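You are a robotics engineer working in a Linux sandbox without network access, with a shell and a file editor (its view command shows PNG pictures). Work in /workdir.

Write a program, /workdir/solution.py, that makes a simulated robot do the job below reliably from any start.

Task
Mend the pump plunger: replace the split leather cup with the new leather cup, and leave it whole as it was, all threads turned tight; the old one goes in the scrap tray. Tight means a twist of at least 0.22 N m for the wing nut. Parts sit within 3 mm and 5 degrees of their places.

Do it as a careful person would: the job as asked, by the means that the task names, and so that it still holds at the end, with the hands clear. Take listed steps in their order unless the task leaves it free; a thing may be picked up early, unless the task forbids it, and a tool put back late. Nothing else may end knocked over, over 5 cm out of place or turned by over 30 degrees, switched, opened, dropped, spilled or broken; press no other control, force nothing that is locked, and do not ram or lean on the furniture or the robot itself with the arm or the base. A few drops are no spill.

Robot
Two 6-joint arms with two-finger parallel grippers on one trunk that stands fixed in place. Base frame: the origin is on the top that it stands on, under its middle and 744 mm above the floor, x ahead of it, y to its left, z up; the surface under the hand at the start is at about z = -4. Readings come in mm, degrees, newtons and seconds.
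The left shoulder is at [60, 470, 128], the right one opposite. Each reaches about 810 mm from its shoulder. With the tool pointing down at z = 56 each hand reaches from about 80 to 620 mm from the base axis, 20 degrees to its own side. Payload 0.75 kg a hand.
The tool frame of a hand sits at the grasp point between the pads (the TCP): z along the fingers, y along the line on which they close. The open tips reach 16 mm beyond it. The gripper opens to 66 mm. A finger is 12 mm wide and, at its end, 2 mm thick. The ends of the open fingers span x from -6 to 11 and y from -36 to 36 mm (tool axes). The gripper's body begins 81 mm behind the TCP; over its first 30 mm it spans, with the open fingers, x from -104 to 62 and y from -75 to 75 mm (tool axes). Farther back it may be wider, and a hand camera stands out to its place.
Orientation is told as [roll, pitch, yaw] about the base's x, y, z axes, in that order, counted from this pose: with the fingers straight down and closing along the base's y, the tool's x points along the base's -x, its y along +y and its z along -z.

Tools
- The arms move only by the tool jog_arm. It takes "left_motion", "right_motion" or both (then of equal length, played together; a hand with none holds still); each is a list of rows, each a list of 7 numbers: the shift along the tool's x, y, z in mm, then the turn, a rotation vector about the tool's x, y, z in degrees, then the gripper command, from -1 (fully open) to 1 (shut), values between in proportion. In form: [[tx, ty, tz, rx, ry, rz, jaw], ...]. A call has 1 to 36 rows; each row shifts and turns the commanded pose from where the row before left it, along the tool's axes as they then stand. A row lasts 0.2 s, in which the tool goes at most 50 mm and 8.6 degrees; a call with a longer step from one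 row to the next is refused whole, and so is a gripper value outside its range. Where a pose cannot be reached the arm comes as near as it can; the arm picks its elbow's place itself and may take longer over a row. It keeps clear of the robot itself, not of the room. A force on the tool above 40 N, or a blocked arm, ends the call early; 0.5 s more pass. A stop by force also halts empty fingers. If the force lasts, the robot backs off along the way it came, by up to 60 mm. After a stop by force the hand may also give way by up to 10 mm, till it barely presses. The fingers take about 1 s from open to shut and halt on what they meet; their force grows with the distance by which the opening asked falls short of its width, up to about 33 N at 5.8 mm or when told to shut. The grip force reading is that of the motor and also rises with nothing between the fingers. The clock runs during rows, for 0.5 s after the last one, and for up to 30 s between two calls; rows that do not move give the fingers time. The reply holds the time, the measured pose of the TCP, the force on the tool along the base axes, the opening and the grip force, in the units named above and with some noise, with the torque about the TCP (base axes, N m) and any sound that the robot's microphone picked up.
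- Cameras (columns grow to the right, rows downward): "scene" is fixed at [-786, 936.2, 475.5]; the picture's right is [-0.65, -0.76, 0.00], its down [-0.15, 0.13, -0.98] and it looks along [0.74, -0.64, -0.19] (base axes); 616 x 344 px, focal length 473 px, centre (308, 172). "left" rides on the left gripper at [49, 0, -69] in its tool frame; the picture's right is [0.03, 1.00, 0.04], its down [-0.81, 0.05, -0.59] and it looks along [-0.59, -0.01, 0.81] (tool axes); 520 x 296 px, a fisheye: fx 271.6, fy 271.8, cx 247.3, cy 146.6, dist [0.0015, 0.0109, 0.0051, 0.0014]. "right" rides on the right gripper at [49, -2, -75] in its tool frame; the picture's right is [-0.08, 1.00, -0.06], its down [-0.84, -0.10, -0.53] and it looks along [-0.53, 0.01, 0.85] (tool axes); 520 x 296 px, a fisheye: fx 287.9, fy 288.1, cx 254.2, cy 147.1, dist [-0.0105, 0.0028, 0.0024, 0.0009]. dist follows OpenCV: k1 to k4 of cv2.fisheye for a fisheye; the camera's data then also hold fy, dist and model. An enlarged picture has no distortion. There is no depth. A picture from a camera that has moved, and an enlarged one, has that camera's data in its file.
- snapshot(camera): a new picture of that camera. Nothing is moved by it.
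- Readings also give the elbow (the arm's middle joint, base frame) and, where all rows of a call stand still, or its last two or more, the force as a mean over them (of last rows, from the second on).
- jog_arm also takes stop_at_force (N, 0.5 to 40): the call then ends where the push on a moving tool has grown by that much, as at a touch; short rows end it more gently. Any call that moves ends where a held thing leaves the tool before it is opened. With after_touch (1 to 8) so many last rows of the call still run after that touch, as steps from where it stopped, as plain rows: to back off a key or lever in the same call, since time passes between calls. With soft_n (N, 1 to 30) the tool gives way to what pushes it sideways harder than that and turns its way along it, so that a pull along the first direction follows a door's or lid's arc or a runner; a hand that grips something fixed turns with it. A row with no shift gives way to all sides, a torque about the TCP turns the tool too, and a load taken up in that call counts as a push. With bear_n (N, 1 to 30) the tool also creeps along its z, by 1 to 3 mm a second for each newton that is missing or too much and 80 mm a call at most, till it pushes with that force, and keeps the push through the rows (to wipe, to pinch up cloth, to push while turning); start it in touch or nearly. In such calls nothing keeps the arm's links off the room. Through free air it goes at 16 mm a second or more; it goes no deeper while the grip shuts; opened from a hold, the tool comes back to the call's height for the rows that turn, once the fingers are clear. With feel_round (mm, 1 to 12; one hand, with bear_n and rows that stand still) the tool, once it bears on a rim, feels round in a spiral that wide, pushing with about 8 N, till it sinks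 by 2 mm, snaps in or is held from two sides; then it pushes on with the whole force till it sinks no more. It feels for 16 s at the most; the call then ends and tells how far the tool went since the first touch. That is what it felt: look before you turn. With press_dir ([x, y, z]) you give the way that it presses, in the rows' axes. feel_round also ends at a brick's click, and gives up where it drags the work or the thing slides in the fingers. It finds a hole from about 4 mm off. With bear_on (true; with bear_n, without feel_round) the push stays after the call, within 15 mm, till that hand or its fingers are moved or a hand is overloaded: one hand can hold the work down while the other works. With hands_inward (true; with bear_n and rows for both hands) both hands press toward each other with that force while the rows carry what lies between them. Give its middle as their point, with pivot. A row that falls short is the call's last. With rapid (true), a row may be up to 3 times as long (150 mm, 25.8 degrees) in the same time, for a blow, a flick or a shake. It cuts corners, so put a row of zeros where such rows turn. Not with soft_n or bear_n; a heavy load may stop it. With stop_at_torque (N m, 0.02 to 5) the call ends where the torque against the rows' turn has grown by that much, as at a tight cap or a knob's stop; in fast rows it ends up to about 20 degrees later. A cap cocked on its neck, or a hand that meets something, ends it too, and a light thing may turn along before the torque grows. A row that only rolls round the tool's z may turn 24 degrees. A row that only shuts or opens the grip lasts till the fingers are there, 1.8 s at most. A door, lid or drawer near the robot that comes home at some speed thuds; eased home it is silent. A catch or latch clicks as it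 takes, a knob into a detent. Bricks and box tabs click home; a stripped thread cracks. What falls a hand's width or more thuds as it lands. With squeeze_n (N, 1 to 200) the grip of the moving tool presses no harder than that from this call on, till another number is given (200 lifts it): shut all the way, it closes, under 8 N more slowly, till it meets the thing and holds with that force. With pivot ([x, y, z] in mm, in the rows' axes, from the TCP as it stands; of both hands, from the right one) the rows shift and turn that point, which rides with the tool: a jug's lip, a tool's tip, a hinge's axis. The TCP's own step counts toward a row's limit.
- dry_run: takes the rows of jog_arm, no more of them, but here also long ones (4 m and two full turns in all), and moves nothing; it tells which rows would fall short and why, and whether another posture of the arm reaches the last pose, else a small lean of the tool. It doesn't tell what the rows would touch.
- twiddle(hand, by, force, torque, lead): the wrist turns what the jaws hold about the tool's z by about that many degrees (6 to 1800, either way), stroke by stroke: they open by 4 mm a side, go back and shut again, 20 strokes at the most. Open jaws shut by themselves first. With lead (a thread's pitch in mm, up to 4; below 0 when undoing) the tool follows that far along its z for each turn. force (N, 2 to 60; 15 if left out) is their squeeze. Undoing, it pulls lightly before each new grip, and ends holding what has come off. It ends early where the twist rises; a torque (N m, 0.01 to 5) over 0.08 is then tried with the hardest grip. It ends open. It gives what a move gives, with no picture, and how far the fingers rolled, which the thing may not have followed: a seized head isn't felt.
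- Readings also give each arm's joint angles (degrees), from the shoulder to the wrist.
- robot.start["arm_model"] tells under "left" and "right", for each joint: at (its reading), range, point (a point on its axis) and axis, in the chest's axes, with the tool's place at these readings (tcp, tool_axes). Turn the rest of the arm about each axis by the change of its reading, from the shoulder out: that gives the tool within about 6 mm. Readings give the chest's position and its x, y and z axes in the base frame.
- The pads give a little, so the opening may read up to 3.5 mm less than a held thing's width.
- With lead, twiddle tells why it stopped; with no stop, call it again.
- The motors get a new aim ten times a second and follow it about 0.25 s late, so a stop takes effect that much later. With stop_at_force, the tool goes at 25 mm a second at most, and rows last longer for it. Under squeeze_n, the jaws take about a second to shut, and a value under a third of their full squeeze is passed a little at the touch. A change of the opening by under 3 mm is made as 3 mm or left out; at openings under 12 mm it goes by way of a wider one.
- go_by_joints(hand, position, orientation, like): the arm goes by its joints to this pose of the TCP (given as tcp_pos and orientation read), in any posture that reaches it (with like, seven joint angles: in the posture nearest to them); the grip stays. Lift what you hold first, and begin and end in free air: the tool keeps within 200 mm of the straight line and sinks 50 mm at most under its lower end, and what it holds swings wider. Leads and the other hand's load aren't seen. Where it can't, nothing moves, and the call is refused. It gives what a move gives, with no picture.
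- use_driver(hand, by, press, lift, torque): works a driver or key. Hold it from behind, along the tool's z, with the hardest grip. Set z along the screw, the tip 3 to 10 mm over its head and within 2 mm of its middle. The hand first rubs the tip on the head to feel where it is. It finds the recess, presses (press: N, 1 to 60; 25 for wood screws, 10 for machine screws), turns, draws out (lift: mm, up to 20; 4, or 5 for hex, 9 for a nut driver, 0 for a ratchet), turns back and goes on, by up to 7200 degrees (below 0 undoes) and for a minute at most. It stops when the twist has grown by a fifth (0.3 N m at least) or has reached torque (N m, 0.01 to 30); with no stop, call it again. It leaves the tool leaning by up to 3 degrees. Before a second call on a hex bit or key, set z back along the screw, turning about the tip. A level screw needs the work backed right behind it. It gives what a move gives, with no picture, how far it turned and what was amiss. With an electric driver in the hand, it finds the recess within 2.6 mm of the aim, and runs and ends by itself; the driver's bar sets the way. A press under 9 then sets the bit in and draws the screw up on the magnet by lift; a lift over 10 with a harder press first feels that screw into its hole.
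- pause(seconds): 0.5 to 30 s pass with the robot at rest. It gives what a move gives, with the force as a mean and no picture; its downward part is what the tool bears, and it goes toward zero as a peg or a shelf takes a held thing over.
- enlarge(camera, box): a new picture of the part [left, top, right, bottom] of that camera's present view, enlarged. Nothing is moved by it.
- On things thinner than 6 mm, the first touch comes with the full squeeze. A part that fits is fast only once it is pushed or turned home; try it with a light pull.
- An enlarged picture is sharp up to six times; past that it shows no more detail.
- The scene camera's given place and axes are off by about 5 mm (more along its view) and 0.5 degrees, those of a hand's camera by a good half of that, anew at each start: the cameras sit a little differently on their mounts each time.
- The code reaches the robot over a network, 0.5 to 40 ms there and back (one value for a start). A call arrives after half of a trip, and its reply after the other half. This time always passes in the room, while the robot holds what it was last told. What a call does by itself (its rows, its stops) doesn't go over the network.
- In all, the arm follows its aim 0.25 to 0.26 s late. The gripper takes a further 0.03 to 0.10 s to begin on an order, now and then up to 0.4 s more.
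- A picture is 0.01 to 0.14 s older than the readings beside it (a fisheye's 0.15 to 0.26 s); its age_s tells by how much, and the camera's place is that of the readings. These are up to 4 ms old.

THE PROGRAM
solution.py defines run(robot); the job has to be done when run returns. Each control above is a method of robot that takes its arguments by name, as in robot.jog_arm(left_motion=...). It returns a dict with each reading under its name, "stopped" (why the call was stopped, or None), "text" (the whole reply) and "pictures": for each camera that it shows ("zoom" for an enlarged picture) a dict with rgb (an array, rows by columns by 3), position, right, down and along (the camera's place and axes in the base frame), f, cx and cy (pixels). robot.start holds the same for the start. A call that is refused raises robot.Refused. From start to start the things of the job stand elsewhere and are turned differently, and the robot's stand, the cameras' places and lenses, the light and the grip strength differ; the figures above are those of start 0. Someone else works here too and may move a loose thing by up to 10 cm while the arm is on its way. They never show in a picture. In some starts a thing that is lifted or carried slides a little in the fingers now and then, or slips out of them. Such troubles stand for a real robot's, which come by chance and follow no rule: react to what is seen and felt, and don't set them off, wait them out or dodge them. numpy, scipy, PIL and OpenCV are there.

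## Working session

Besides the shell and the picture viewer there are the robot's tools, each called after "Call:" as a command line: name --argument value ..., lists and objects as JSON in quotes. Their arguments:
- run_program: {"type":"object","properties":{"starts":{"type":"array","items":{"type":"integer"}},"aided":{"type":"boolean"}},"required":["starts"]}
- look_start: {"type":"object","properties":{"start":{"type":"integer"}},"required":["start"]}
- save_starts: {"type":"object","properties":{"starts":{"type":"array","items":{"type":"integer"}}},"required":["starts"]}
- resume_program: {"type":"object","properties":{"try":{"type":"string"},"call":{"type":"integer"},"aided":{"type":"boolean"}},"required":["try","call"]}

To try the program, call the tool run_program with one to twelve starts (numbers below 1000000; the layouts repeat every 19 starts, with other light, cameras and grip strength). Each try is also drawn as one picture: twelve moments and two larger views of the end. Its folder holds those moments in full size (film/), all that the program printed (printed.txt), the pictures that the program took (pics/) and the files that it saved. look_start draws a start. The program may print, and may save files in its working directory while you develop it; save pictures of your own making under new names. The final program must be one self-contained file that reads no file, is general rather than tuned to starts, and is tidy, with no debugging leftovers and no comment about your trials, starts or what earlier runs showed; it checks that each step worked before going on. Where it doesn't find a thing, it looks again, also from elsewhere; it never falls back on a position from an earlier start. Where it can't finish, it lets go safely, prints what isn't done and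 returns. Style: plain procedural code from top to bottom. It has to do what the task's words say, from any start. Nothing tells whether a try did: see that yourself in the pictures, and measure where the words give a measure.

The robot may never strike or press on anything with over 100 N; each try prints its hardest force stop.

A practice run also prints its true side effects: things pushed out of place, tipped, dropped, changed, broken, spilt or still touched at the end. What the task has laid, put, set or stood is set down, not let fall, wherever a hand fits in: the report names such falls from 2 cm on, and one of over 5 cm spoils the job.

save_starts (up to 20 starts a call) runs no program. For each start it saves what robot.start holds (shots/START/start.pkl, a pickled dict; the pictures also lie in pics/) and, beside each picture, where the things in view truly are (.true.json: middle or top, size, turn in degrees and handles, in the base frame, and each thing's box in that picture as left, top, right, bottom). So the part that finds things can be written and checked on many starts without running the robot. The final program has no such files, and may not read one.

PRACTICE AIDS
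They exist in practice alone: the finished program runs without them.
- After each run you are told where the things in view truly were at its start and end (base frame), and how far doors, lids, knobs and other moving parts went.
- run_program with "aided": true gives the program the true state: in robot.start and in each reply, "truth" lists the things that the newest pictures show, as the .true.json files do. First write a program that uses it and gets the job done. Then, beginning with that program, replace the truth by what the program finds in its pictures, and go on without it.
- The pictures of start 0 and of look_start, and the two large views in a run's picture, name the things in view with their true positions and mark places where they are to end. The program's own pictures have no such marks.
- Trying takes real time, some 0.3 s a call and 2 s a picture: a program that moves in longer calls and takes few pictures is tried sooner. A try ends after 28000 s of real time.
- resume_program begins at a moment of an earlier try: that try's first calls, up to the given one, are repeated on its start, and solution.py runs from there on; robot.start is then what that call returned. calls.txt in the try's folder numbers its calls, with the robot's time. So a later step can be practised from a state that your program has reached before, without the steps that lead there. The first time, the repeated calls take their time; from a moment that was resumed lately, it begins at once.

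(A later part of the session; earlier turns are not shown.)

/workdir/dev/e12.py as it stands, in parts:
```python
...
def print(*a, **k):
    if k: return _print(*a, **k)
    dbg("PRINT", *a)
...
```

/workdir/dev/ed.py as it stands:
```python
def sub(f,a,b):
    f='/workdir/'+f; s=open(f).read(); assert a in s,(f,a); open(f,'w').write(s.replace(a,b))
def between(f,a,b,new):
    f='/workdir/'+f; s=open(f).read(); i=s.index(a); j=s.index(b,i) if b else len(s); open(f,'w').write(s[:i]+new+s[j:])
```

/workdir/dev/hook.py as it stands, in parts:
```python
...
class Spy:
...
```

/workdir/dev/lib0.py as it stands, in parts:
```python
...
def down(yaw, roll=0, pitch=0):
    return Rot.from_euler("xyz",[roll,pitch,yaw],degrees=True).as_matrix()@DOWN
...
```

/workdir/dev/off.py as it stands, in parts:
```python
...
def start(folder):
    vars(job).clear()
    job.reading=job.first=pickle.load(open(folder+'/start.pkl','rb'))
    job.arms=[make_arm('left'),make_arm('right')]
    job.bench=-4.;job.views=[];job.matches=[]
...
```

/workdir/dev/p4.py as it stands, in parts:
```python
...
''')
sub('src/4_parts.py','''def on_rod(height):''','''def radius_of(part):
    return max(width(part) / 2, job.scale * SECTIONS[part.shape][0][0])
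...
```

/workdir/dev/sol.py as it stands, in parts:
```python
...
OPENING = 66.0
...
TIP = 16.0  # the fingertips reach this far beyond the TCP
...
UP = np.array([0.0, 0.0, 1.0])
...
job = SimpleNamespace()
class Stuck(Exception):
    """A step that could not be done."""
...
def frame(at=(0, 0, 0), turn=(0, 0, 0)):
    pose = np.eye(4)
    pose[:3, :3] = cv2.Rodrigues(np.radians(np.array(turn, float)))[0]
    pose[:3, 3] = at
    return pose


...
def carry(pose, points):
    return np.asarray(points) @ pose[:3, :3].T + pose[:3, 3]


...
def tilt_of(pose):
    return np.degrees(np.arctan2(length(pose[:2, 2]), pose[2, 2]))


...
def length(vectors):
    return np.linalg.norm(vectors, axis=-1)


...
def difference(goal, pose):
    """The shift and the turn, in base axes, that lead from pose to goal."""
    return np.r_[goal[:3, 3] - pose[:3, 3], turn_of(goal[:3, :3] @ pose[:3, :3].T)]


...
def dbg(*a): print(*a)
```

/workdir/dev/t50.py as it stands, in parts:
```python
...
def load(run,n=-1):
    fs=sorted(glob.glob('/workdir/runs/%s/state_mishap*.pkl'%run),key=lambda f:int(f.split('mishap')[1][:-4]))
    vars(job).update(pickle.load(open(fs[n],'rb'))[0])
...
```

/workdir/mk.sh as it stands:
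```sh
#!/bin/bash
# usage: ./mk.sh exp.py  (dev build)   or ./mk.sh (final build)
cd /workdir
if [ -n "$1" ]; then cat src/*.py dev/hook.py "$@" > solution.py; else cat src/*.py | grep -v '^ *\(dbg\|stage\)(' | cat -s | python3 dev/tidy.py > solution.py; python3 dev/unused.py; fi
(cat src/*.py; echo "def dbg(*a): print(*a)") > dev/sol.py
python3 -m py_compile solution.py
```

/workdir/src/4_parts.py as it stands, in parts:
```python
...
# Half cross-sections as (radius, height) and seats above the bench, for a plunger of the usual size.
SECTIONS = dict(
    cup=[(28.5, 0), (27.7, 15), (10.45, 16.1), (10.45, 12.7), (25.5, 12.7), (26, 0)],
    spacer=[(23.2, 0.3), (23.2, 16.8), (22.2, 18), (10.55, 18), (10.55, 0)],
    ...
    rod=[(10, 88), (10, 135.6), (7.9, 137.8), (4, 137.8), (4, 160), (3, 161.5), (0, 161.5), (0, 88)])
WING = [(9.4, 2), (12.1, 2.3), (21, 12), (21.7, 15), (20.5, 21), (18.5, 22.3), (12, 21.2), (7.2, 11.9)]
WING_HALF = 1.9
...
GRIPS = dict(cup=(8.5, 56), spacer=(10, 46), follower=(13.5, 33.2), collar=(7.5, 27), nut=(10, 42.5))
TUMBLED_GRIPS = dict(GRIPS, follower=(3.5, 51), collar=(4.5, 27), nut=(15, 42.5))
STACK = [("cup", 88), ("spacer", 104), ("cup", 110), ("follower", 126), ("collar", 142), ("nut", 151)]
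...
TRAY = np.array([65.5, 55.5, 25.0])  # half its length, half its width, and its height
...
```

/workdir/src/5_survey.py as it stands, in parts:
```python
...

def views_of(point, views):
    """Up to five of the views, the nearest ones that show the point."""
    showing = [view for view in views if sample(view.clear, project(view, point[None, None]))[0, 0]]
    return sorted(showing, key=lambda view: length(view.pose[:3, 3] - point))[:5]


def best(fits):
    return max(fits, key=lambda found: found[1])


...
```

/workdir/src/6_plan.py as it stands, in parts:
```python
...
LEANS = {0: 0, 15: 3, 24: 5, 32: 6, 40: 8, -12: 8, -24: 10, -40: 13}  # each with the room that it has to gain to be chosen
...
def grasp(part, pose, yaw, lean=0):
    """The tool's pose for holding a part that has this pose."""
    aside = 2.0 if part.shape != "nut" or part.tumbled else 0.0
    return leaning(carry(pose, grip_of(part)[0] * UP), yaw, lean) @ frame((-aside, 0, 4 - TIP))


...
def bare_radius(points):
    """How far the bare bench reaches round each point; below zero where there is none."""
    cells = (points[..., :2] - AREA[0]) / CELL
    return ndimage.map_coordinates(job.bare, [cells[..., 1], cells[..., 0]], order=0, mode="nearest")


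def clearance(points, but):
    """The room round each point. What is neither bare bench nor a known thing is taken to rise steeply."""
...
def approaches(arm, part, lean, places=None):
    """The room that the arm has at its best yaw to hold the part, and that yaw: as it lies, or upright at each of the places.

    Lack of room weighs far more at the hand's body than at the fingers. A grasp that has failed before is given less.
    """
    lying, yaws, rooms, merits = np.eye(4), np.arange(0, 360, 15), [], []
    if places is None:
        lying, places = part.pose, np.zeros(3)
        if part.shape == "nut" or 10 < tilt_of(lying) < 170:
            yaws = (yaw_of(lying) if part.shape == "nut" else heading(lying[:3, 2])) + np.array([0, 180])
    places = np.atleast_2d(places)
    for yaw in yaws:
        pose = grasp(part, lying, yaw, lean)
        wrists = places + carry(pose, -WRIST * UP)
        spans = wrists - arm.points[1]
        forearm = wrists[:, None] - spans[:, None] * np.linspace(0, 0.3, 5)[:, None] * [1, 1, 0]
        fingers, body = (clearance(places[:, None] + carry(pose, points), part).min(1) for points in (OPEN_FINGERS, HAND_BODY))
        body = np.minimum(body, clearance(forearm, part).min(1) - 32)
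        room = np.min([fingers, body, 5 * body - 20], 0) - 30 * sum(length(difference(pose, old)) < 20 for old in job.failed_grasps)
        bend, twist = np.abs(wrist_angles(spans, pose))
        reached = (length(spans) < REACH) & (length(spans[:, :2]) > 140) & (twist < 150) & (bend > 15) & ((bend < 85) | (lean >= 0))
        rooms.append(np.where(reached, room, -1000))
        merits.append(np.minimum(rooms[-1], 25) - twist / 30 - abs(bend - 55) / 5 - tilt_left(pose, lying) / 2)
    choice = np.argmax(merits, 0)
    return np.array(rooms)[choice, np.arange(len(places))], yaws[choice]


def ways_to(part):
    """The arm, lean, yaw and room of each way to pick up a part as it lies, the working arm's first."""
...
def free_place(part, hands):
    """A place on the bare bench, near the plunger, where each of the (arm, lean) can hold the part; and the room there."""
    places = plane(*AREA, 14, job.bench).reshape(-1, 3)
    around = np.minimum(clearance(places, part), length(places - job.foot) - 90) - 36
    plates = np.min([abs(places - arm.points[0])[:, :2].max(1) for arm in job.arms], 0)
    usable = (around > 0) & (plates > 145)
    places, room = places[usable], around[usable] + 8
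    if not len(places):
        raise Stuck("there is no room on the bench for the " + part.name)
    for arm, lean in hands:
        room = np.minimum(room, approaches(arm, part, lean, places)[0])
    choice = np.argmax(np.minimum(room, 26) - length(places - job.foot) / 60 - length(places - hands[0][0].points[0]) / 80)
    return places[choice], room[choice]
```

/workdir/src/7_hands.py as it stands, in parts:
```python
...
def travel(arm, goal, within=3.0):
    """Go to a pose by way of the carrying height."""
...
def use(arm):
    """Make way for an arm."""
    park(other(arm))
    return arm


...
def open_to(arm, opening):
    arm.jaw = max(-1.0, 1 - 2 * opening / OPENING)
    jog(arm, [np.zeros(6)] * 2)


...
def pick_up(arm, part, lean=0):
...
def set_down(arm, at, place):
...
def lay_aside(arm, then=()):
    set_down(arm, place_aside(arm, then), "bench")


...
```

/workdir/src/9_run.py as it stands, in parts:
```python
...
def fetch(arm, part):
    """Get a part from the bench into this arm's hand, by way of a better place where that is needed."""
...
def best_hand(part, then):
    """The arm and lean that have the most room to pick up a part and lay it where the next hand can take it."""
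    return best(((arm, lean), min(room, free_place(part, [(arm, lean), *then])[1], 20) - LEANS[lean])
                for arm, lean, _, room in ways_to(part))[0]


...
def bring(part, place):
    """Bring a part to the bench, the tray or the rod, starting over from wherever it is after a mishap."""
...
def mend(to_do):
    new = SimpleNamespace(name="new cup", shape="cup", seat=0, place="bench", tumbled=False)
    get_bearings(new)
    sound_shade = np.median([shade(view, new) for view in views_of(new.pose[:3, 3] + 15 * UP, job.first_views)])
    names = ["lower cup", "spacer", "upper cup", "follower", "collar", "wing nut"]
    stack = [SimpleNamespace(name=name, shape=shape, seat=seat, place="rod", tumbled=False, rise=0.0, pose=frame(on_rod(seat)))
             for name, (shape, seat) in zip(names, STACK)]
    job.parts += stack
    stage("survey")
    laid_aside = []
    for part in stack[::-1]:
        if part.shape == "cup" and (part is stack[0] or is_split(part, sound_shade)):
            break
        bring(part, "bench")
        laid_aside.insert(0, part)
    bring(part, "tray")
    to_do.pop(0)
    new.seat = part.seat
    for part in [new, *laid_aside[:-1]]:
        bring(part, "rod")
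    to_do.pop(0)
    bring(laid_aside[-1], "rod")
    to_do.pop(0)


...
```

View /workdir/runs/052_start165/film.png

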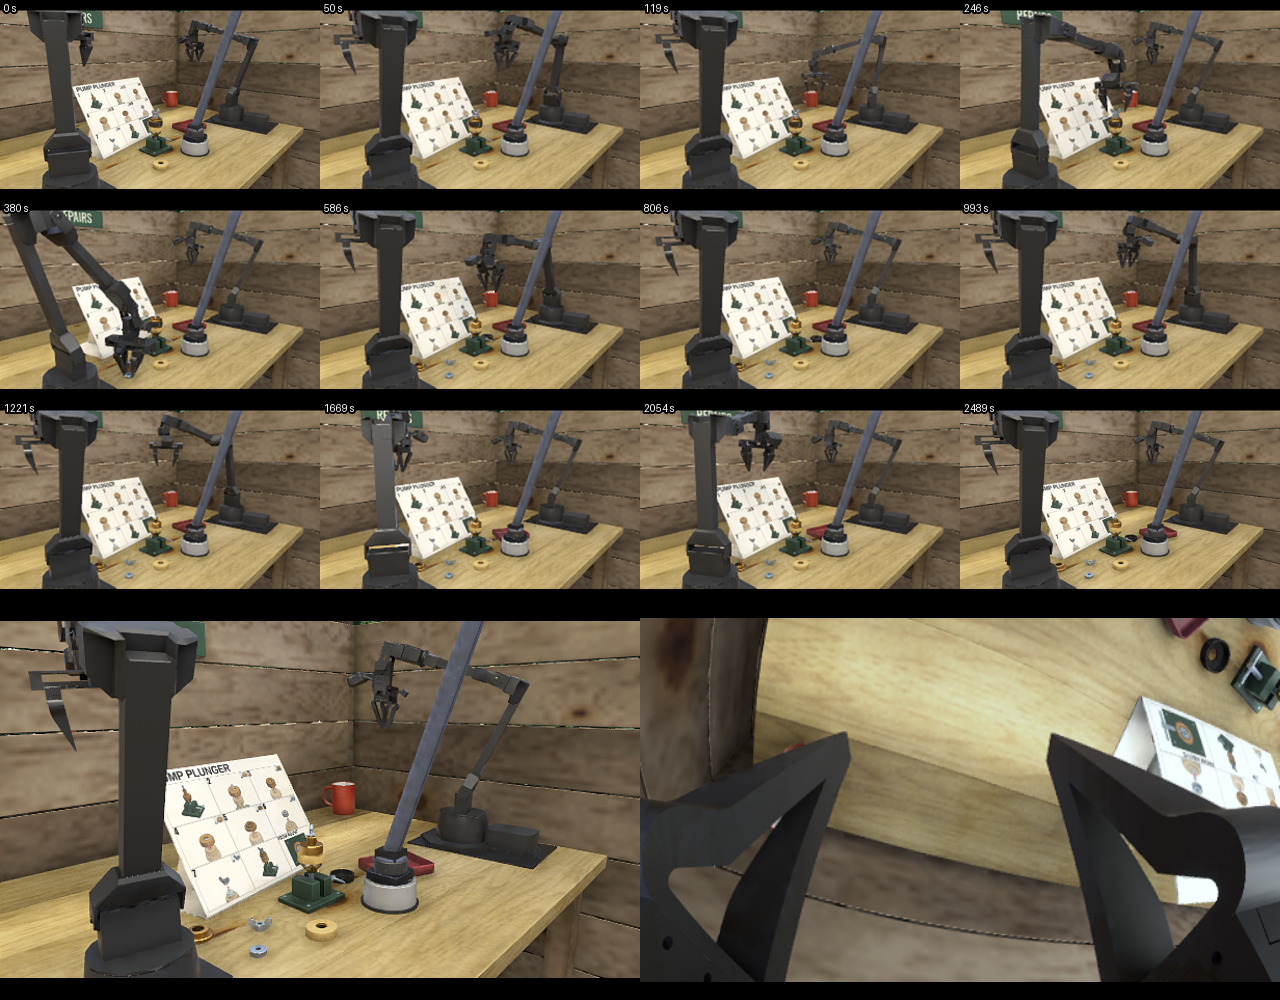

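```bash
cd /workdir && cp solution.py bak/solution_052.py && ls runs/052_start165 && ls runs/052_start165/pics | wc -l && grep -n "left the tool\|thud" runs/052_start165/calls.txt | cut -c1-260 | head; sed -n '500,504p' runs/052_start165/calls.txt | cut -c1-300; cat dev/show.py; cat dev/hook.py | head -60; cat dev/lg.sh
```

```text
calls.txt
film
film.png
pics
printed.txt
solution.py
1064
500 633.7 s enlarge
501 635.9 s jog_arm
502 637.0 s jog_arm
503 637.0 s enlarge
504 639.0 s jog_arm
# show.py folder ncols size hand|all [from to [step]]
from off import *
f=sys.argv[1]; start(f); a=[int(x) for x in sys.argv[5:]]+[0,9999,1][len(sys.argv)-5:]
V=[load(x) for x in sorted(glob.glob(f+'/v*.pkl')) if a[0]<=int(x[-8:-4])<=a[1]]
V=[v for v in V if sys.argv[4] in('all',v.hand)][::a[2]]
n=int(sys.argv[3]); mont([label(cv2.resize(v.rgb,(n,n),interpolation=cv2.INTER_AREA),v.n) for v in V],int(sys.argv[2]))

# ======== dev hooks
import pickle, time, traceback, copy
np.set_printoptions(precision=2, suppress=True, linewidth=220)
def dbg(*a):
    with open("dbg.txt", "a") as f: print("[%d %.0f]" % (Spy.n, job.reading.get("time", 0) if hasattr(job,"reading") else 0), *a, file=f)
class Spy:
    n = 0; truth = None; nview = 0
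    def __init__(s, robot):
        s.r = robot; s.start = robot.start; s.Refused = robot.Refused; Spy.truth = robot.start.get("truth")
    def __getattr__(s, name):
        def f(**kw):
            r = getattr(s.r, name)(**kw); Spy.n += 1
            if r.get("truth"): Spy.truth = r["truth"]
            if name not in ("enlarge", "snapshot", "dry_run"):
                h = "left" if "left_motion" in kw or kw.get("hand") == "left" else "right"
                odd = [l for l in r["text"].split("\n") if not l.startswith(("left_", "right_", "chest", "time", "left joints allow", "right joints allow", "stops so far"))]
                with open("moves.txt", "a") as o:
                    m = np.array(kw.get(h + "_motion", np.zeros((1, 7))))
                    print(Spy.n, r["time"], h[0], len(m), m.sum(0)[:6].round(1), round(m[-1, 6],2), "->", r[h + "_tcp_pos"], r[h + "_orientation"], "F", r[h + "_wrist_force"], "Tz", r[h + "_torque"][2], "gap", r[h + "_finger_gap"], r[h + "_grip_force"], *odd, file=o)
                if odd: dbg("ODD", odd)
            return r
        return f
_look = look
def look(arm, at, radius):
    v = _look(arm, at, radius)
    v.n = Spy.n
    d = {k: x for k, x in vars(v).items() if k not in ("arm", "clear")}
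    d.update(hand=arm.name, errors=arm.errors.copy(), truth=Spy.truth, tool=true_pose(arm), at=np.array(at), bench=getattr(job,"bench",None), scale=getattr(job,"scale",None))
    d["rgb"] = cv2.imencode(".png", v.rgb)[1]
    pickle.dump(d, open("v%04d.pkl" % Spy.n, "wb"))
    return v
def truth(name):
    return [t for t in Spy.truth or [] if t["name"] == name]
def szoom(p, w=40):
    sc = job.first["pictures"]["scene"]
    d = np.array(p) - sc["position"]; z = d @ sc["along"]
    u, v = sc["cx"] + sc["f"] * (d @ sc["right"]) / z, sc["cy"] + sc["f"] * (d @ sc["down"]) / z
    return job.robot.enlarge(camera="scene", box=[u - w, v - w * .55, u + w, v + w * .55])
def begin(robot):
    job.robot = Spy(robot); job.reading = job.first = robot.start
    pickle.dump(dict(robot.start), open("start.pkl", "wb"))
    job.arms = [make_arm("left"), make_arm("right")]
def save_state(name):
    d = {k: v for k, v in vars(job).items() if k not in ("robot",)}
    for v in job.views: v.fields = {}
    pickle.dump((d, Spy.n, Spy.truth), open("state_%s.pkl" % name, "wb")); dbg("STATE", name, Spy.n)
def load_state(robot, f):
    d, n, t = pickle.load(open(f, "rb")); vars(job).update(d); job.robot = Spy(robot); Spy.n = n; Spy.truth = t
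    pickle.dump(dict(job.first), open("start.pkl", "wb"))
def all_truth():
    import glob
    T = {}
    for f in sorted(glob.glob("v*.pkl")):
        for t in pickle.load(open(f, "rb"))["truth"] or []:
            n = t["name"]
            if n == "leather cup" and t["centre"][2] < 30: n = "new"
            T.setdefault(n, t)
    return T
def observer(other, nut):
#!/bin/bash
# lg.sh run from to [exclude-regex] [width]
awk -F'[][ ]' -v a=$2 -v b=$3 '$2>=a && $2<=b' /workdir/runs/$1/dbg.txt | grep -v "creep\|PRINT\|STATE\|${4:-zzzz}" | sed 's/np.float64//g;s/array//g;s/  */ /g;s/(\([-0-9.]*\))/\1/g;s/\.0\?\([],]\)/\1/g' | cut -c1-${5:-200}
```

```bash
cd /workdir && ls runs/052_start165/pics | sed -n '1,12p'; ls runs/052_start165/pics | grep -c zoom.png; ls runs/052_start165/pics | tail -4; cat runs/052_start165/pics/$(ls runs/052_start165/pics | grep json | tail -1) | head -c 900; echo; cat dev/e4.py | head -70; cat dev/e12.py; tail -20 dev/cases.py
```

```text
000_left.json
000_left.png
000_right.json
000_right.png
000_scene.json
000_scene.png
003_zoom.json
003_zoom.png
009_zoom.json
009_zoom.png
014_zoom.json
014_zoom.png
529
996_zoom.json
996_zoom.png
999_zoom.json
999_zoom.png
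{"position": [122.9, 186.7, 367.9], "right": [0.8917, 0.4432, -0.0922], "down": [0.3455, -0.5349, 0.771], "along": [0.2924, -0.7194, -0.6302], "f": 349.3, "cx": 238.9, "cy": 410.3, "age_s": 0.18}
def stage(name): save_state(name) if name.startswith(("mishap", "survey")) else None
_run = run
def run(robot):
    job.first = robot.start
    pickle.dump(dict(robot.start), open("start.pkl", "wb"))
    try: _run(Spy(robot))
    except Exception: print(traceback.format_exc()[-400:])
    dbg("END")
_print = print
def print(*a, **k):
    if k: return _print(*a, **k)
    dbg("PRINT", *a)
    if not str(a[0]).startswith("Starting over"): _print(*a)
# resume at a mishap (state_mishapN.pkl, call N) listed in CASES and finish that one bring()
def stage(name): pass
_print = print
def print(*a, **k):
    if k: return _print(*a, **k)
    dbg("PRINT", *a)
def run(robot):
    for folder, n in CASES:
        f = "/workdir/runs/%s/state_mishap%d.pkl" % (folder, n)
        if abs(pickle.load(open(f, "rb"))[0]["reading"]["time"] - robot.start["time"]) < 1.5: break
    else: return _print("no state", robot.start["time"])
    load_state(robot, f)
    if not hasattr(job, "failed_grasps"): job.failed_grasps = []
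    line = [l for l in open("/workdir/runs/%s/dbg.txt" % folder) if l.startswith("[%d " % n) and "MISHAP" in l][0].split("MISHAP ")[1]
    part = [p for p in job.parts if line.startswith(p.name)][0]
    place = line[len(part.name):].split()[0]
    try:
        try: find_again(part)
        except Stuck as e: dbg("MISHAP", e)
        bring(part, place); _print("done", part.name, place)
    except Exception: _print(traceback.format_exc()[-300:])
    for arm in job.arms: clear_away(arm)
CASES = [("049_start156", 225), ("049_start156", 462), ("049_start155", 318)]
```

```bash
cd /workdir && cat > dev/zs.py <<'E'
# zs.py folder ncols size from to [maxheight] : montage of a clean run's zoom pictures taken from below maxheight
import sys, glob, json, cv2, numpy as np
f, nc, n, a, b = sys.argv[1], *map(int, sys.argv[2:6]); h = float(sys.argv[6]) if len(sys.argv) > 6 else 999
P = sorted((int(p.split('/')[-1].split('_')[0]), p) for p in glob.glob(f + '/pics/*_zoom.png'))
T = []
for k, p in P:
    j = json.load(open(p[:-3] + 'json'))
    if a <= k <= b and j['position'][2] < h:
        im = cv2.resize(cv2.imread(p), (n, n), interpolation=cv2.INTER_AREA)
        cv2.putText(im, "%d %s" % (k, [int(x) for x in j['position']]), (2, 12), 0, 0.4, (255, 0, 0), 1); T.append(im)
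while len(T) % nc: T.append(np.zeros_like(T[0]))
cv2.imwrite('/workdir/pics/m7.png', np.vstack([np.hstack(T[i:i + nc]) for i in range(0, len(T), nc)])); print(len(T))
E
python3 dev/zs.py runs/052_start165 6 230 440 1800 200
```

```text
30
```

View /workdir/pics/m7.png

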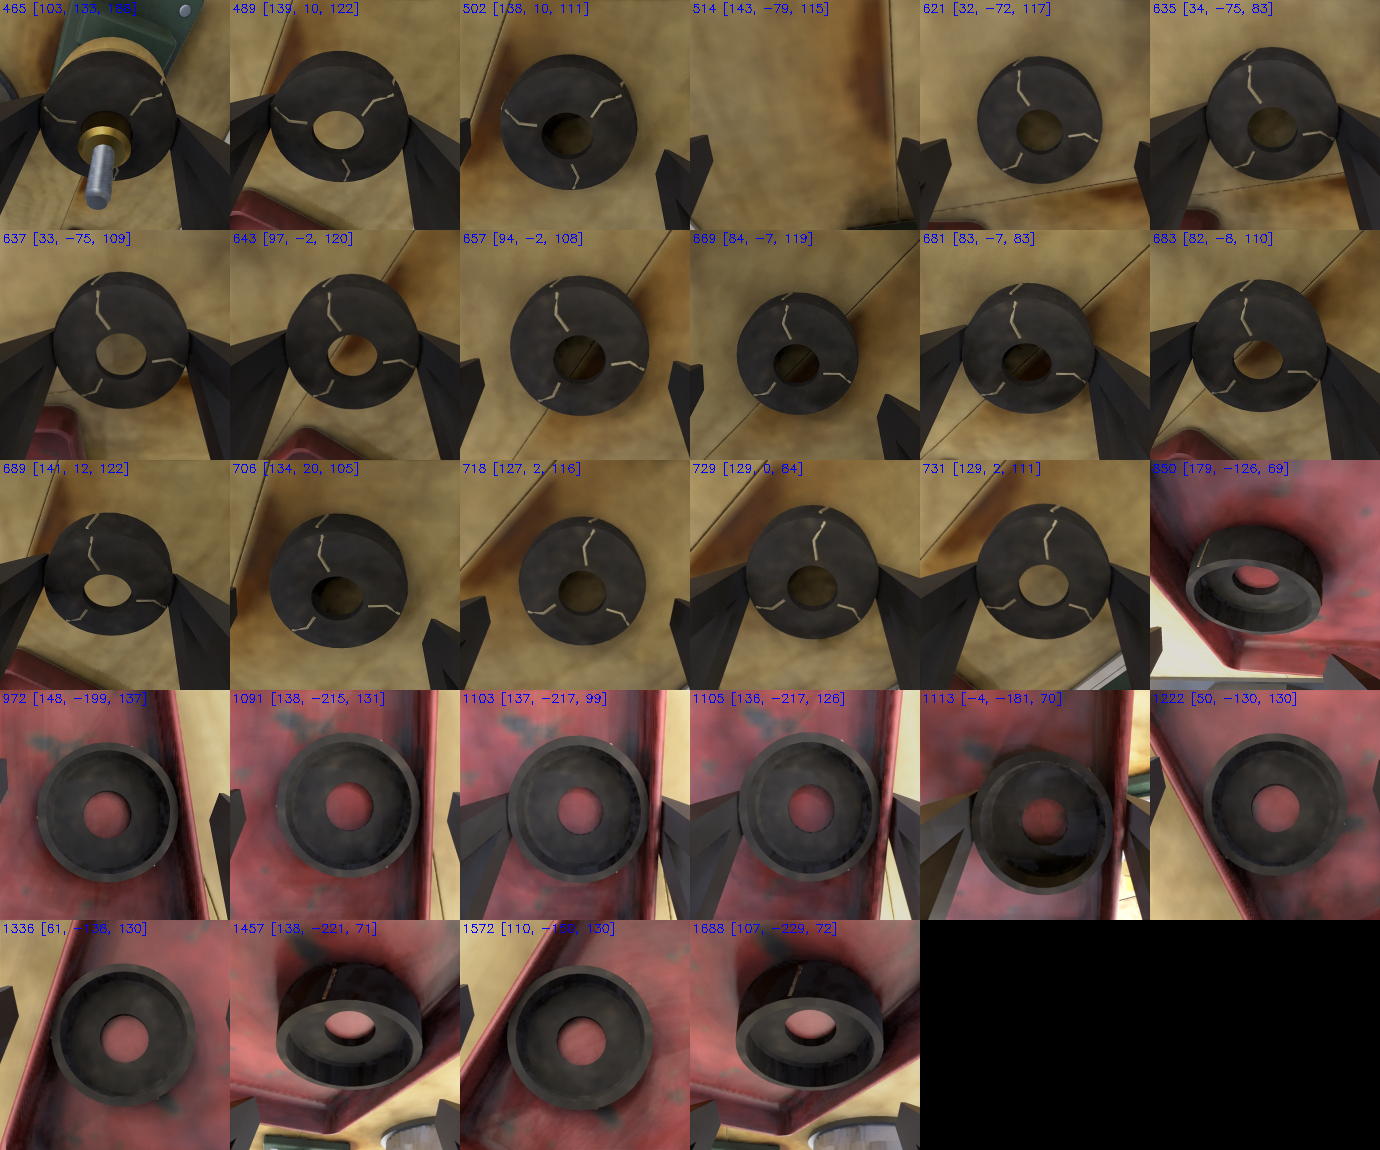

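```bash
cd /workdir && cat > dev/zs2.py <<'E'
# zs2.py folders... : the last low picture before each search (run of high pictures) of clean runs
import sys, glob, json, cv2, numpy as np
T = []; n = 200
for f in sys.argv[1:]:
    P = sorted((int(p.split('/')[-1].split('_')[0]), p) for p in glob.glob(f + '/pics/*_zoom.png'))
    Z = [json.load(open(p[:-3] + 'json'))['position'][2] for k, p in P]
    for i in range(45, len(P) - 15):
        if Z[i] < 330 and min(Z[i + 1:i + 15]) > 330:
            im = cv2.resize(cv2.imread(P[i][1]), (n, n), interpolation=cv2.INTER_AREA)
            cv2.putText(im, "%s %d" % (f[-3:], P[i][0]), (2, 12), 0, 0.45, (255, 0, 0), 1); T.append(im)
while len(T) % 7: T.append(np.zeros_like(T[0]))
cv2.imwrite('/workdir/pics/m7.png', np.vstack([np.hstack(T[i:i + 7]) for i in range(0, len(T), 7)])); print(len(T))
E
python3 dev/zs2.py runs/052_start16{0,3,4,6,9}; sed -n '728,745p' runs/052_start165/calls.txt | tr '\n' ';'
```

```text
7
728 955.5 s jog_arm;729 955.6 s enlarge;730 957.8 s jog_arm;731 961.3 s jog_arm;732 968.4 s jog_arm;733 970.9 s jog_arm;734 972.2 s jog_arm;735 972.2 s enlarge;736 972.3 s enlarge;737 972.3 s enlarge;738 972.3 s enlarge;739 974.3 s jog_arm;740 974.3 s enlarge;741 974.3 s enlarge;742 975.9 s jog_arm;743 977.6 s jog_arm;744 977.6 s enlarge;745 977.6 s enlarge;
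```

View /workdir/pics/m7.png

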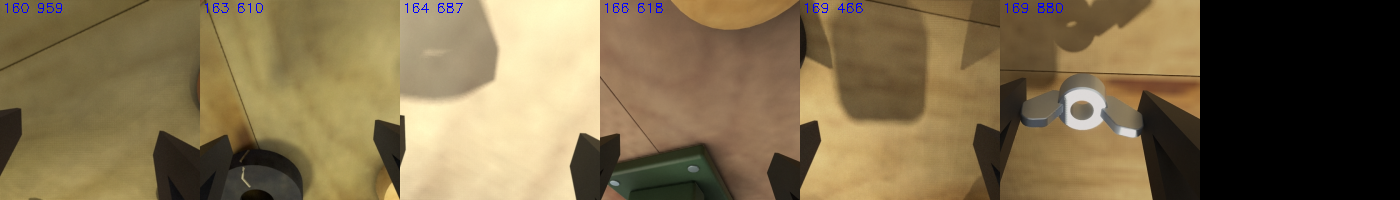

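```bash
cd /workdir && cat > solution.py <<'E'
def run(robot):
    print(robot.start["stopped"])
    robot.pause(seconds=2)
E
grep -n "in_tray\|job.tray" src/*.py | cut -c1-190
```

```text
src/5_survey.py:54:def in_tray(point):
src/5_survey.py:55:    return (abs(carry(np.linalg.inv(job.tray), point)) < TRAY - [10, 10, 0]).all()
src/5_survey.py:109:        job.tray = pose
src/6_plan.py:43:    found += [(*carry(job.tray, (x, y, 0))[:2], 42, 27) for x in (-36, 36) for y in (-24, 24)]
src/7_hands.py:170:    yaw = approaches(arm, arm.held, righting(arm.hold)[0], at + 30 * UP * in_tray(at))[1][0]
src/9_run.py:22:    for at, radius in [(job.foot, 125), (job.tray[:3, 3], 115), *[(on_bench(part.pose[:3, 3]), 55) for part in job.parts]]:
src/9_run.py:69:    job.foot[2] = job.tray[2, 3] = new.pose[2, 3] = job.bench
src/9_run.py:103:    if not (find_tray(look_round([job.tray[:3, 3]], 150)[0]) or find_tray(overview())):
src/9_run.py:186:    floor = job.tray[:3, 3] + 4 * UP
src/9_run.py:201:    if not in_tray(part.pose[:3, 3]):
```

Call:
resume_program --try "052_start165" --call 733

```text
start 165: the program ran to its end; ended at 973 s after 1 calls; force stops 0; side effects: pl split was dropped, not set down; picture: runs/053_start165/film.png
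truly, at the start (base frame, mm): leather cup middle [120.0, 89.0, 85.0], turned -93.0 degrees; brass spacer middle [120.0, 89.0, 101.0], turned -93.0 degrees; leather cup middle [18.0, 181.0, 4.0], turned -17.0 degrees; brass follower middle [120.0, 89.0, 121.0], turned -93.0 degrees; steel collar middle [120.0, 89.0, 132.0], turned -93.0 degrees; wing nut middle [120.0, 89.0, 147.0], turned -93.0 degrees; split leather cup middle [120.0, 89.0, 106.0], turned -93.0 degrees; scrap top [164.0, -215.0, 0.0], turned -104.0 degrees; plunger leaflet middle [320.0, 88.0, 121.0], turned -82.0 degrees; shed mug middle [540.0, -540.0, 48.0], turned 11.0 degrees; scrap tray middle [164.0, -215.0, 8.0], turned -104.0 degrees
truly, at the end (base frame, mm): leather cup middle [119.0, 89.0, 86.0], turned -93.0 degrees; brass spacer middle [119.0, 89.0, 101.0], turned -93.0 degrees; leather cup middle [18.0, 181.0, 4.0], turned -17.0 degrees; brass follower middle [165.0, 317.0, 4.0], turned -71.0 degrees; steel collar middle [52.0, 291.0, 0.0], turned -85.0 degrees; wing nut middle [107.0, 236.0, 7.0], turned -135.0 degrees; split leather cup middle [141.0, -205.0, 7.0], turned 0.0 degrees; scrap top [164.0, -215.0, 0.0], turned -104.0 degrees; plunger leaflet middle [320.0, 88.0, 121.0], turned -82.0 degrees; scrap tray middle [164.0, -215.0, 8.0], turned -104.0 degrees; shed mug middle [540.0, -540.0, 48.0], turned 11.0 degrees
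None
```

```bash
cd /workdir && cat dev/ed.py; sed -n '36,66p' src/6_plan.py; sed -n '108,135p;160,240p' src/9_run.py; grep -n '== "cup"' src/*.py | cut -c1-150; cat dev/t50.py | head -30; cat dev/e10.py
```

```text
def sub(f,a,b):
    f='/workdir/'+f; s=open(f).read(); assert a in s,(f,a); open(f,'w').write(s.replace(a,b))
def between(f,a,b,new):
    f='/workdir/'+f; s=open(f).read(); i=s.index(a); j=s.index(b,i) if b else len(s); open(f,'w').write(s[:i]+new+s[j:])


def obstacles(but):
    """Upright cylinders (x, y, radius, height) round all that is known to stand on the bench."""
    found = [(0, 0, 52, 400), (*job.foot[:2], 68, 65), (*job.foot[:2], 12, 178), *job.clutter]
    found += [(*job.foot[:2], 31, (part.seat + 22) * job.scale) for part in job.parts if part.place == "rod"]
    found += [(*arm.points[0, :2], 70, 180) for arm in job.arms]
    found += [(*carry(job.tray, (x, y, 0))[:2], 42, 27) for x in (-36, 36) for y in (-24, 24)]
    found += [(*part.pose[:2, 3], radius_of(part) + 3, 25) for part in job.parts if part is not but and part.place == "bench"]
    return np.array(found)


def bare_radius(points):
    """How far the bare bench reaches round each point; below zero where there is none."""
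    cells = (points[..., :2] - AREA[0]) / CELL
    return ndimage.map_coordinates(job.bare, [cells[..., 1], cells[..., 0]], order=0, mode="nearest")


def clearance(points, but):
    """The room round each point. What is neither bare bench nor a known thing is taken to rise steeply."""
    height = points[..., 2] - job.bench
    room = bare_radius(points) + height / 3
    for x, y, radius, top in obstacles(but):
        room = np.minimum(room, np.maximum(np.hypot(points[..., 0] - x, points[..., 1] - y) - radius, height - top))
    return room


def approaches(arm, part, lean, places=None):
    """The room that the arm has at its best yaw to hold the part, and that yaw: as it lies, or upright at each of the places.

    Lack of room weighs far more at the hand's body than at the fingers. A grasp that has failed before is given less.
    """Find a part anew, however it lies: where its shape shows, where the bench has changed, or on the rod."""
    for arm in job.arms:
        open_to(arm, OPENING)
    views = overview()
    spots = [(spot, 36) for spot in [carry(standing(part, views)[0], 8 * UP), *changed_spots(part, views)]]
    if off_axis(part.pose) < 60:
        spots.append((on_rod(part.seat + 8), STUD_TOP + 10 - part.seat))
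    rounds = look_round([spot + above / 2 * UP for spot, above in spots], 75)
    rounds = [views_of(spot, views) for (spot, _), views in zip(spots, rounds)]
    fits = [locate(part, views, spot, above) for (spot, above), views in zip(spots, rounds) if len(views) > 1]
    dbg("look_for", part.name, [(carry(f[0], 8 * UP).round(), round(tilt_of(f[0])), round(float(f[1]), 2)) for f in fits])
    fits = [(pose, min(score, SURE) - length(pose[:2, 3] - part.pose[:2, 3]) / 10000) for pose, score in fits if score > SEEN]
    if not fits:
        raise Stuck(f"the {part.name} is nowhere to be seen")
    pose = best(fits)[0]
    part.pose, part.place, part.tumbled = pose, "askew", tilt_of(pose) > 55
    if tilt_of(pose) < 10:
        part.pose = frame(pose[:3, 3], yaw_of(pose) * UP)
        if pose[2, 3] < job.bench + 7:
            part.place = "bench"
        elif off_axis(pose) < 4 and pose[2, 3] < on_rod(part.seat + (11 if part.shape == "nut" else 4))[2]:
            part.place = "rod"


def bears_part(arm):
    """Whether the hand holds a part that would fall if it were let go."""
    if not arm.held or gap(arm) < width(arm.held) - 8:
        return False
    arm, lean = best(ways)[0]
    pick_up(use(arm), part, lean)
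    if part.tumbled:
        tip_over(arm)
        look_for(part)
    else:
        lay_aside(arm, [(job.worker, 0)])


def fetch(arm, part):
    """Get a part from the bench into this arm's hand, by way of a better place where that is needed."""
    if approaches(arm, part, 0)[0] < 10:
        first, lean = best_hand(part, [(arm, 0)])
        if first is not arm or lean:
            pick_up(use(first), part, lean)
            lay_aside(first, [(arm, 0)])
    pick_up(use(arm), part)


def best_hand(part, then):
    """The arm and lean that have the most room to pick up a part and lay it where the next hand can take it."""
    return best(((arm, lean), min(room, free_place(part, [(arm, lean), *then])[1], 20) - LEANS[lean])
                for arm, lean, _, room in ways_to(part))[0]


def scrap(part):
    floor = job.tray[:3, 3] + 4 * UP
    ways = [(arm, lean) for arm in job.arms for lean in LEANS if approaches(arm, part, lean, floor + 30 * UP)[0] > 0]
    dbg("scrap ways", [(w[0].name, w[1]) for w in ways])
    if not ways:
        raise Stuck("the scrap tray is out of reach")
    direct = [(arm, lean) for arm, lean in ways if arm is job.worker and not lean]
    arm, lean = max(direct or ways, key=lambda way: min(free_place(part, [(job.worker, 0), way])[1], 20) - LEANS[way[1]])
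    if part.place != "hand" and approaches(arm, part, lean)[0] < 10:
        fetch(job.worker, part)
    if part.place == "hand" and (arm is not job.worker or lean):
        lay_aside(job.worker, [(arm, lean)])
    if part.place != "hand":
        pick_up(use(arm), part, lean)
    set_down(arm, floor, "tray")
    look_for_tray()
    if not in_tray(part.pose[:3, 3]):
        raise Stuck(f"the {part.name} lies beside the tray")


def bring(part, place):
    """Bring a part to the bench, the tray or the rod, starting over from wherever it is after a mishap."""
    worker, in_doubt = job.worker, False
    for _ in range(12):
        try:
            if in_doubt:
                find_again(part)
                if place == "tray":
                    look_for_tray()
                in_doubt = False
            for arm in job.arms:
                if arm.held:
                    lay_aside(arm, [(worker, 0)])
            if part.place == "askew":
                stand_up(part)
                continue
            if part.place == "rod":
                (unscrew if part.shape == "nut" else take_off)(worker, part)
            if place == "tray":
                scrap(part)
            elif place == "rod":
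                if not worker.held:
                    fetch(worker, part)
                stage("fit" + part.name.split()[0]) if part.shape == "nut" else None
                (screw_on if part.shape == "nut" else put_on)(worker, part)
            elif worker.held:
                lay_aside(worker)
            return
        except Stuck as mishap:
            print("Starting over:", mishap)
            dbg("MISHAP", part.name, place, mishap)
            stage("mishap%d" % Spy.n)
            in_doubt = True
    raise Stuck(f"the {part.name} does not get to the {place}")


src/7_hands.py:158:    shut(arm, CUP_SQUEEZE if part.shape == "cup" else FULL_SQUEEZE)
src/7_hands.py:278:        if part.shape == "cup":
src/7_hands.py:281:        if not (below and below.shape == "cup" and clings(arm, below)):
src/9_run.py:269:        if part.shape == "cup" and (part is stack[0] or is_split(part, sound_shade)):
import sys,glob,pickle; sys.path.insert(0,'/workdir/dev')
import numpy as np, sol
from sol import *
def load(run,n=-1):
    fs=sorted(glob.glob('/workdir/runs/%s/state_mishap*.pkl'%run),key=lambda f:int(f.split('mishap')[1][:-4]))
    vars(job).update(pickle.load(open(fs[n],'rb'))[0])
if __name__=='__main__':
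  for run,name in (('043_start129','wing nut'),('043_start133','spacer')):
    load(run); part=[p for p in job.parts if p.name==name][0]
    print(run,part.pose[:3,3].round(),job.foot.round())
    for arm in job.arms:
        print(arm.name,[(lean,round(float(r[0])),round(float(y[0]))) for lean in (-40,-20,0,15,30,40) for r,y in [approaches(arm,part,lean)]])
    arm=job.arms[1]
    for lean in (-40,-20,0,15,30,40):
      for yaw in ((86,266) if name=='wing nut' else (180,)):
        pose=grasp(part,part.pose,yaw,lean); c=clearance(carry(pose,HAND),part); sp=(carry(pose,-WRIST*UP)-arm.points[1])[None]
        print('  ',lean,yaw,'fing',c[HAND[:,2]>-30].min().round(),'body',c[HAND[:,2]<-30].min().round(),'bend,twist',np.round(wrist_angles(sp,pose)).ravel(),length(sp).round())
_jog = jog
def jog(arm, steps, **options):
    if not hasattr(Spy, "rng"): Spy.rng = np.random.default_rng(int(job.first["pictures"]["left"]["rgb"].sum())); Spy.drops = 0
    moving = np.abs(np.array(steps)[:, :3]).sum() > 1
    r = _jog(arm, steps, **options)
    if arm.held and moving and Spy.drops < 4 and Spy.rng.random() < (0.003 if len(steps) < 3 else 0.05):
        Spy.drops += 1; p = true_pose(arm) @ arm.hold
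        dbg("INJECT", arm.held.name, "z", round(p[2, 3]), "off", round(off_axis(p)))
        job.robot.jog_arm(**{arm.name + "_motion": [[0] * 6 + [max(-1, 1 - (gap(arm) + 5) / 33)]] * 3})
        job.reading = job.robot.jog_arm(**{arm.name + "_motion": [[0] * 6 + [max(-1, 1 - (gap(arm) - 12) / 33)]] * 3})
        raise Stuck("injected")
    return r
```

```bash
cd /workdir && cat > dev/p8.py <<'E'
from ed import *
sub('src/4_parts.py', '''WING = [(9.4, 2)''', '''SECTIONS["upturned cup"] = [(radius, CUP_HEIGHT - height) for radius, height in SECTIONS["cup"][::-1]]
WING = [(9.4, 2)''')
sub('src/4_parts.py', '''SECTIONS = dict(
    cup=[(28.5, 0), (27.7, 15), (10.45, 16.1),''', '''CUP_HEIGHT = 16.1
SECTIONS = dict(
    cup=[(28.5, 0), (27.7, 15), (10.45, CUP_HEIGHT),''')
sub('src/4_parts.py', '''SECTIONS["cup"][::-1]]''', '''SECTIONS["cup"]]''')
sub('src/4_parts.py', '''TUMBLED_GRIPS =''', '''GRIPS["upturned cup"] = GRIPS["cup"]
TUMBLED_GRIPS =''')
between('src/5_survey.py', 'def in_tray', 'def views_of', '''def beyond_rim(points):
    """How far each point lies outside the scrap tray's rim; below zero inside it."""
    return (abs(carry(np.linalg.inv(job.tray), points))[..., :2] - TRAY[:2]).max(-1)


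def in_tray(point):
    return beyond_rim(point) < -10 and point[2] < job.bench + TRAY[2]


''')
sub('src/6_plan.py', '''    found += [(*carry(job.tray, (x, y, 0))[:2], 42, 27) for x in (-36, 36) for y in (-24, 24)]
''', '')
sub('src/6_plan.py', 'round all that is known to stand on the bench."""', 'round all that is known to stand on the bench, except the tray."""')
sub('src/6_plan.py', '''    room = bare_radius(points) + height / 3
''', '''    room = np.minimum(bare_radius(points) + height / 3, np.maximum(abs(beyond_rim(points)) - 6, height - TRAY[2] - 2))
''')
sub('src/6_plan.py', 'around = np.minimum(clearance(places, part), length(places - job.foot) - 90) - 36',
    'around = np.min([clearance(places, part), length(places - job.foot) - 90, beyond_rim(places) - 8], 0) - 36')
sub('src/9_run.py', '''    pose = best(fits)[0]
    part.pose, part.place, part.tumbled''', '''    note_pose(part, best(fits)[0])


def note_pose(part, pose):
    """Record how a part was found. The split cup is scrap, so it may stay upside down."""
    if part.name == "split cup" and tilt_of(pose) > 90:
        part.shape = "upturned cup" if part.shape == "cup" else "cup"
        pose = pose @ frame(CUP_HEIGHT * job.scale * UP, (180, 0, 0))
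    part.pose, part.place, part.tumbled''')
between('src/9_run.py', 'def fetch', 'def best_hand', '''def fetch(arm, part, lean=0):
    """Get a part from the bench into this arm's hand, by way of a better place where that is needed."""
    if approaches(arm, part, lean)[0] < 10:
        first, first_lean = best_hand(part, [(arm, lean)])
        if first is not arm or first_lean != lean:
            pick_up(use(first), part, first_lean)
            lay_aside(first, [(arm, lean)])
    pick_up(use(arm), part, lean)


''')
between('src/9_run.py', '    if part.place != "hand" and approaches', '    set_down(arm, floor', '''    if part.place != "hand":
        fetch(arm, part, lean)
    elif not direct:
        lay_aside(job.worker, [(arm, lean)])
        pick_up(use(arm), part, lean)
''')
sub('src/7_hands.py', 'CUP_SQUEEZE if part.shape == "cup" else', 'CUP_SQUEEZE if "cup" in part.shape else')
sub('src/9_run.py', '''    bring(part, "tray")
''', '''    part.name = "split cup"
    bring(part, "tray")
''')
E
cd dev && python3 p8.py && cd .. && cat > dev/e13.py <<'E'
# drop the split cup, and one other part, into the tray
_lower = lower
def lower(arm, at):
    if not hasattr(Spy, "rng2"): Spy.rng2 = np.random.default_rng(int(job.first["pictures"]["left"]["rgb"].sum())); Spy.done = set()
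    part = arm.held; key = "split" if part.name == "split cup" else "other"
    if key not in Spy.done and (in_tray(at) if key == "split" else Spy.rng2.random() < 0.4):
        spot = carry(job.tray, np.r_[Spy.rng2.uniform(-1, 1, 2) * (TRAY[:2] - 14), 0])
        ok = [(l, y[0]) for l in LEANS for r, y in [approaches(arm, part, l, spot + 150 * UP)] if r[0] > 10]
        if ok:
            Spy.done.add(key); l, y = ok[Spy.rng2.integers(len(ok))]
            travel(arm, grasp(part, frame(spot + 150 * UP), y, l), 6)
            dbg("INJECT", part.name, l, spot)
            open_to(arm, OPENING); arm.held = None; part.place = "askew"; part.pose = frame(spot)
            raise Stuck("injected")
    _lower(arm, at)
E
./mk.sh dev/e4.py dev/e13.py && sed -n '/^def standing/,/^def changed/p' src/5_survey.py && cat > dev/t51.py <<'E'
from t50 import *
import time
for run in ['049_start15%d'%i for i in range(0,8)]:
    load(run,0); part=job.parts[0]; job.failed_grasps=[]
    t=time.time(); print(run, free_place(part,[(job.worker,0)]), round(time.time()-t,2), end=' ')
    for off in ((0,0),(0,22),(32,22)):
        part.pose=frame(carry(job.tray,(*off,4))); part.shape='upturned cup'
        w=max(ways_to(part),key=lambda w:min(w[3],20)-LEANS[w[1]]); print(w[0].name,w[1],round(w[3]),end='; ')
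    print()
E
python3 dev/t51.py 2>&1 | tail
```

```text
def standing(part, views):
    """The pose, upright on the bench, at which the part fits the views best; and how well."""
    rings = [(job.scale * radius, job.bench + job.scale * height) for radius, height in SECTIONS[part.shape][1:3]]
    spots = [on_bench(place) for place in ring_places(views, rings, AREA, 1.2, 8)]
    fits = [fit(views_of(spot, views), outline_of([(part.shape, 0)], job.scale), frame(spot), [5, 5, 6]) for spot in spots]
    return best((pose, score - is_taken(pose[:3, 3], part)) for pose, score in fits)


def changed_spots(part, views):
049_start150 (array([158.        , 164.        ,  -2.76004894]), np.float64(27.75702302599251)) 0.29 right 0 16; right 15 16; right 0 -4; 
049_start151 (array([214.        , 178.        ,  -1.46867482]), np.float64(28.884575319364814)) 0.37 right 0 17; right 15 16; right 0 -4; 
049_start152 (array([ 172.        , -298.        ,   -3.17870937]), np.float64(27.949305658607635)) 0.35 right 0 17; right 0 15; right 0 -4; 
049_start153 (array([ 1.30000000e+02, -2.98000000e+02,  1.93932801e-01]), np.float64(29.313451200113832)) 0.29 right 0 17; right 0 15; right 0 -4; 
049_start154 (array([228.        , 206.        ,  -9.15997416]), np.float64(27.443931572578393)) 0.36 right 0 17; right 15 16; right 0 -4; 
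049_start155 (array([ 116.        , -270.        ,   -8.51548299]), np.float64(31.289790596156863)) 0.36 left 0 18; left 0 17; left 0 -4; 
049_start156 (array([228.        , 164.        ,  -1.44694915]), np.float64(26.948728267537973)) 0.35 right 0 18; right 0 17; right 0 -3; 
049_start157 (array([  74.        , -270.        ,   -4.24023937]), np.float64(29.48412022733185)) 0.35 left 0 18; left 0 16; left 0 -4; 
```

```bash
cd /workdir && cat > dev/p9.py <<'E'
from ed import *
sub('src/6_plan.py', '''        room = np.min([fingers, body, 5 * body - 20], 0) - 30 * sum(length(difference(pose, old)) < 20 for old in job.failed_grasps)
''', '''        failures = sum(length(difference(pose, old)) < 20 for old in job.failed_grasps)
        astride = (beyond_rim(places[:, None] + carry(pose, [(0, -36, TIP), (0, 36, TIP)])) + 2).prod(1) < 0
        room = np.min([fingers, body, 5 * body - 20], 0) - 30 * failures - 70 * astride
''')
sub('src/6_plan.py', '''    Lack of room weighs far more at the hand's body than at the fingers. A grasp that has failed before is given less.
''', '''    Lack of room weighs far more at the hand's body than at the fingers.
    A grasp that has failed before is given less, and so is one that would pinch the tray's wall.
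''')
E
cd dev && python3 p9.py && cd .. && ./mk.sh dev/e4.py dev/e13.py && python3 dev/t51.py 2>&1 | tail | sed 's/.*)) //'
```

```text
0.31 right 0 16; right 15 16; right 0 -4; 
0.38 right 0 17; right 15 16; right 0 -4; 
0.36 right 0 17; right 0 15; right 0 -3; 
0.3 right 0 17; right 0 15; right 0 -3; 
0.42 right 0 17; right 15 16; right 0 -4; 
0.4 left 0 18; left 0 17; left 0 -3; 
0.4 right 0 18; right 0 17; right 0 -3; 
0.41 left 0 18; left 0 16; left 0 -4; 
```

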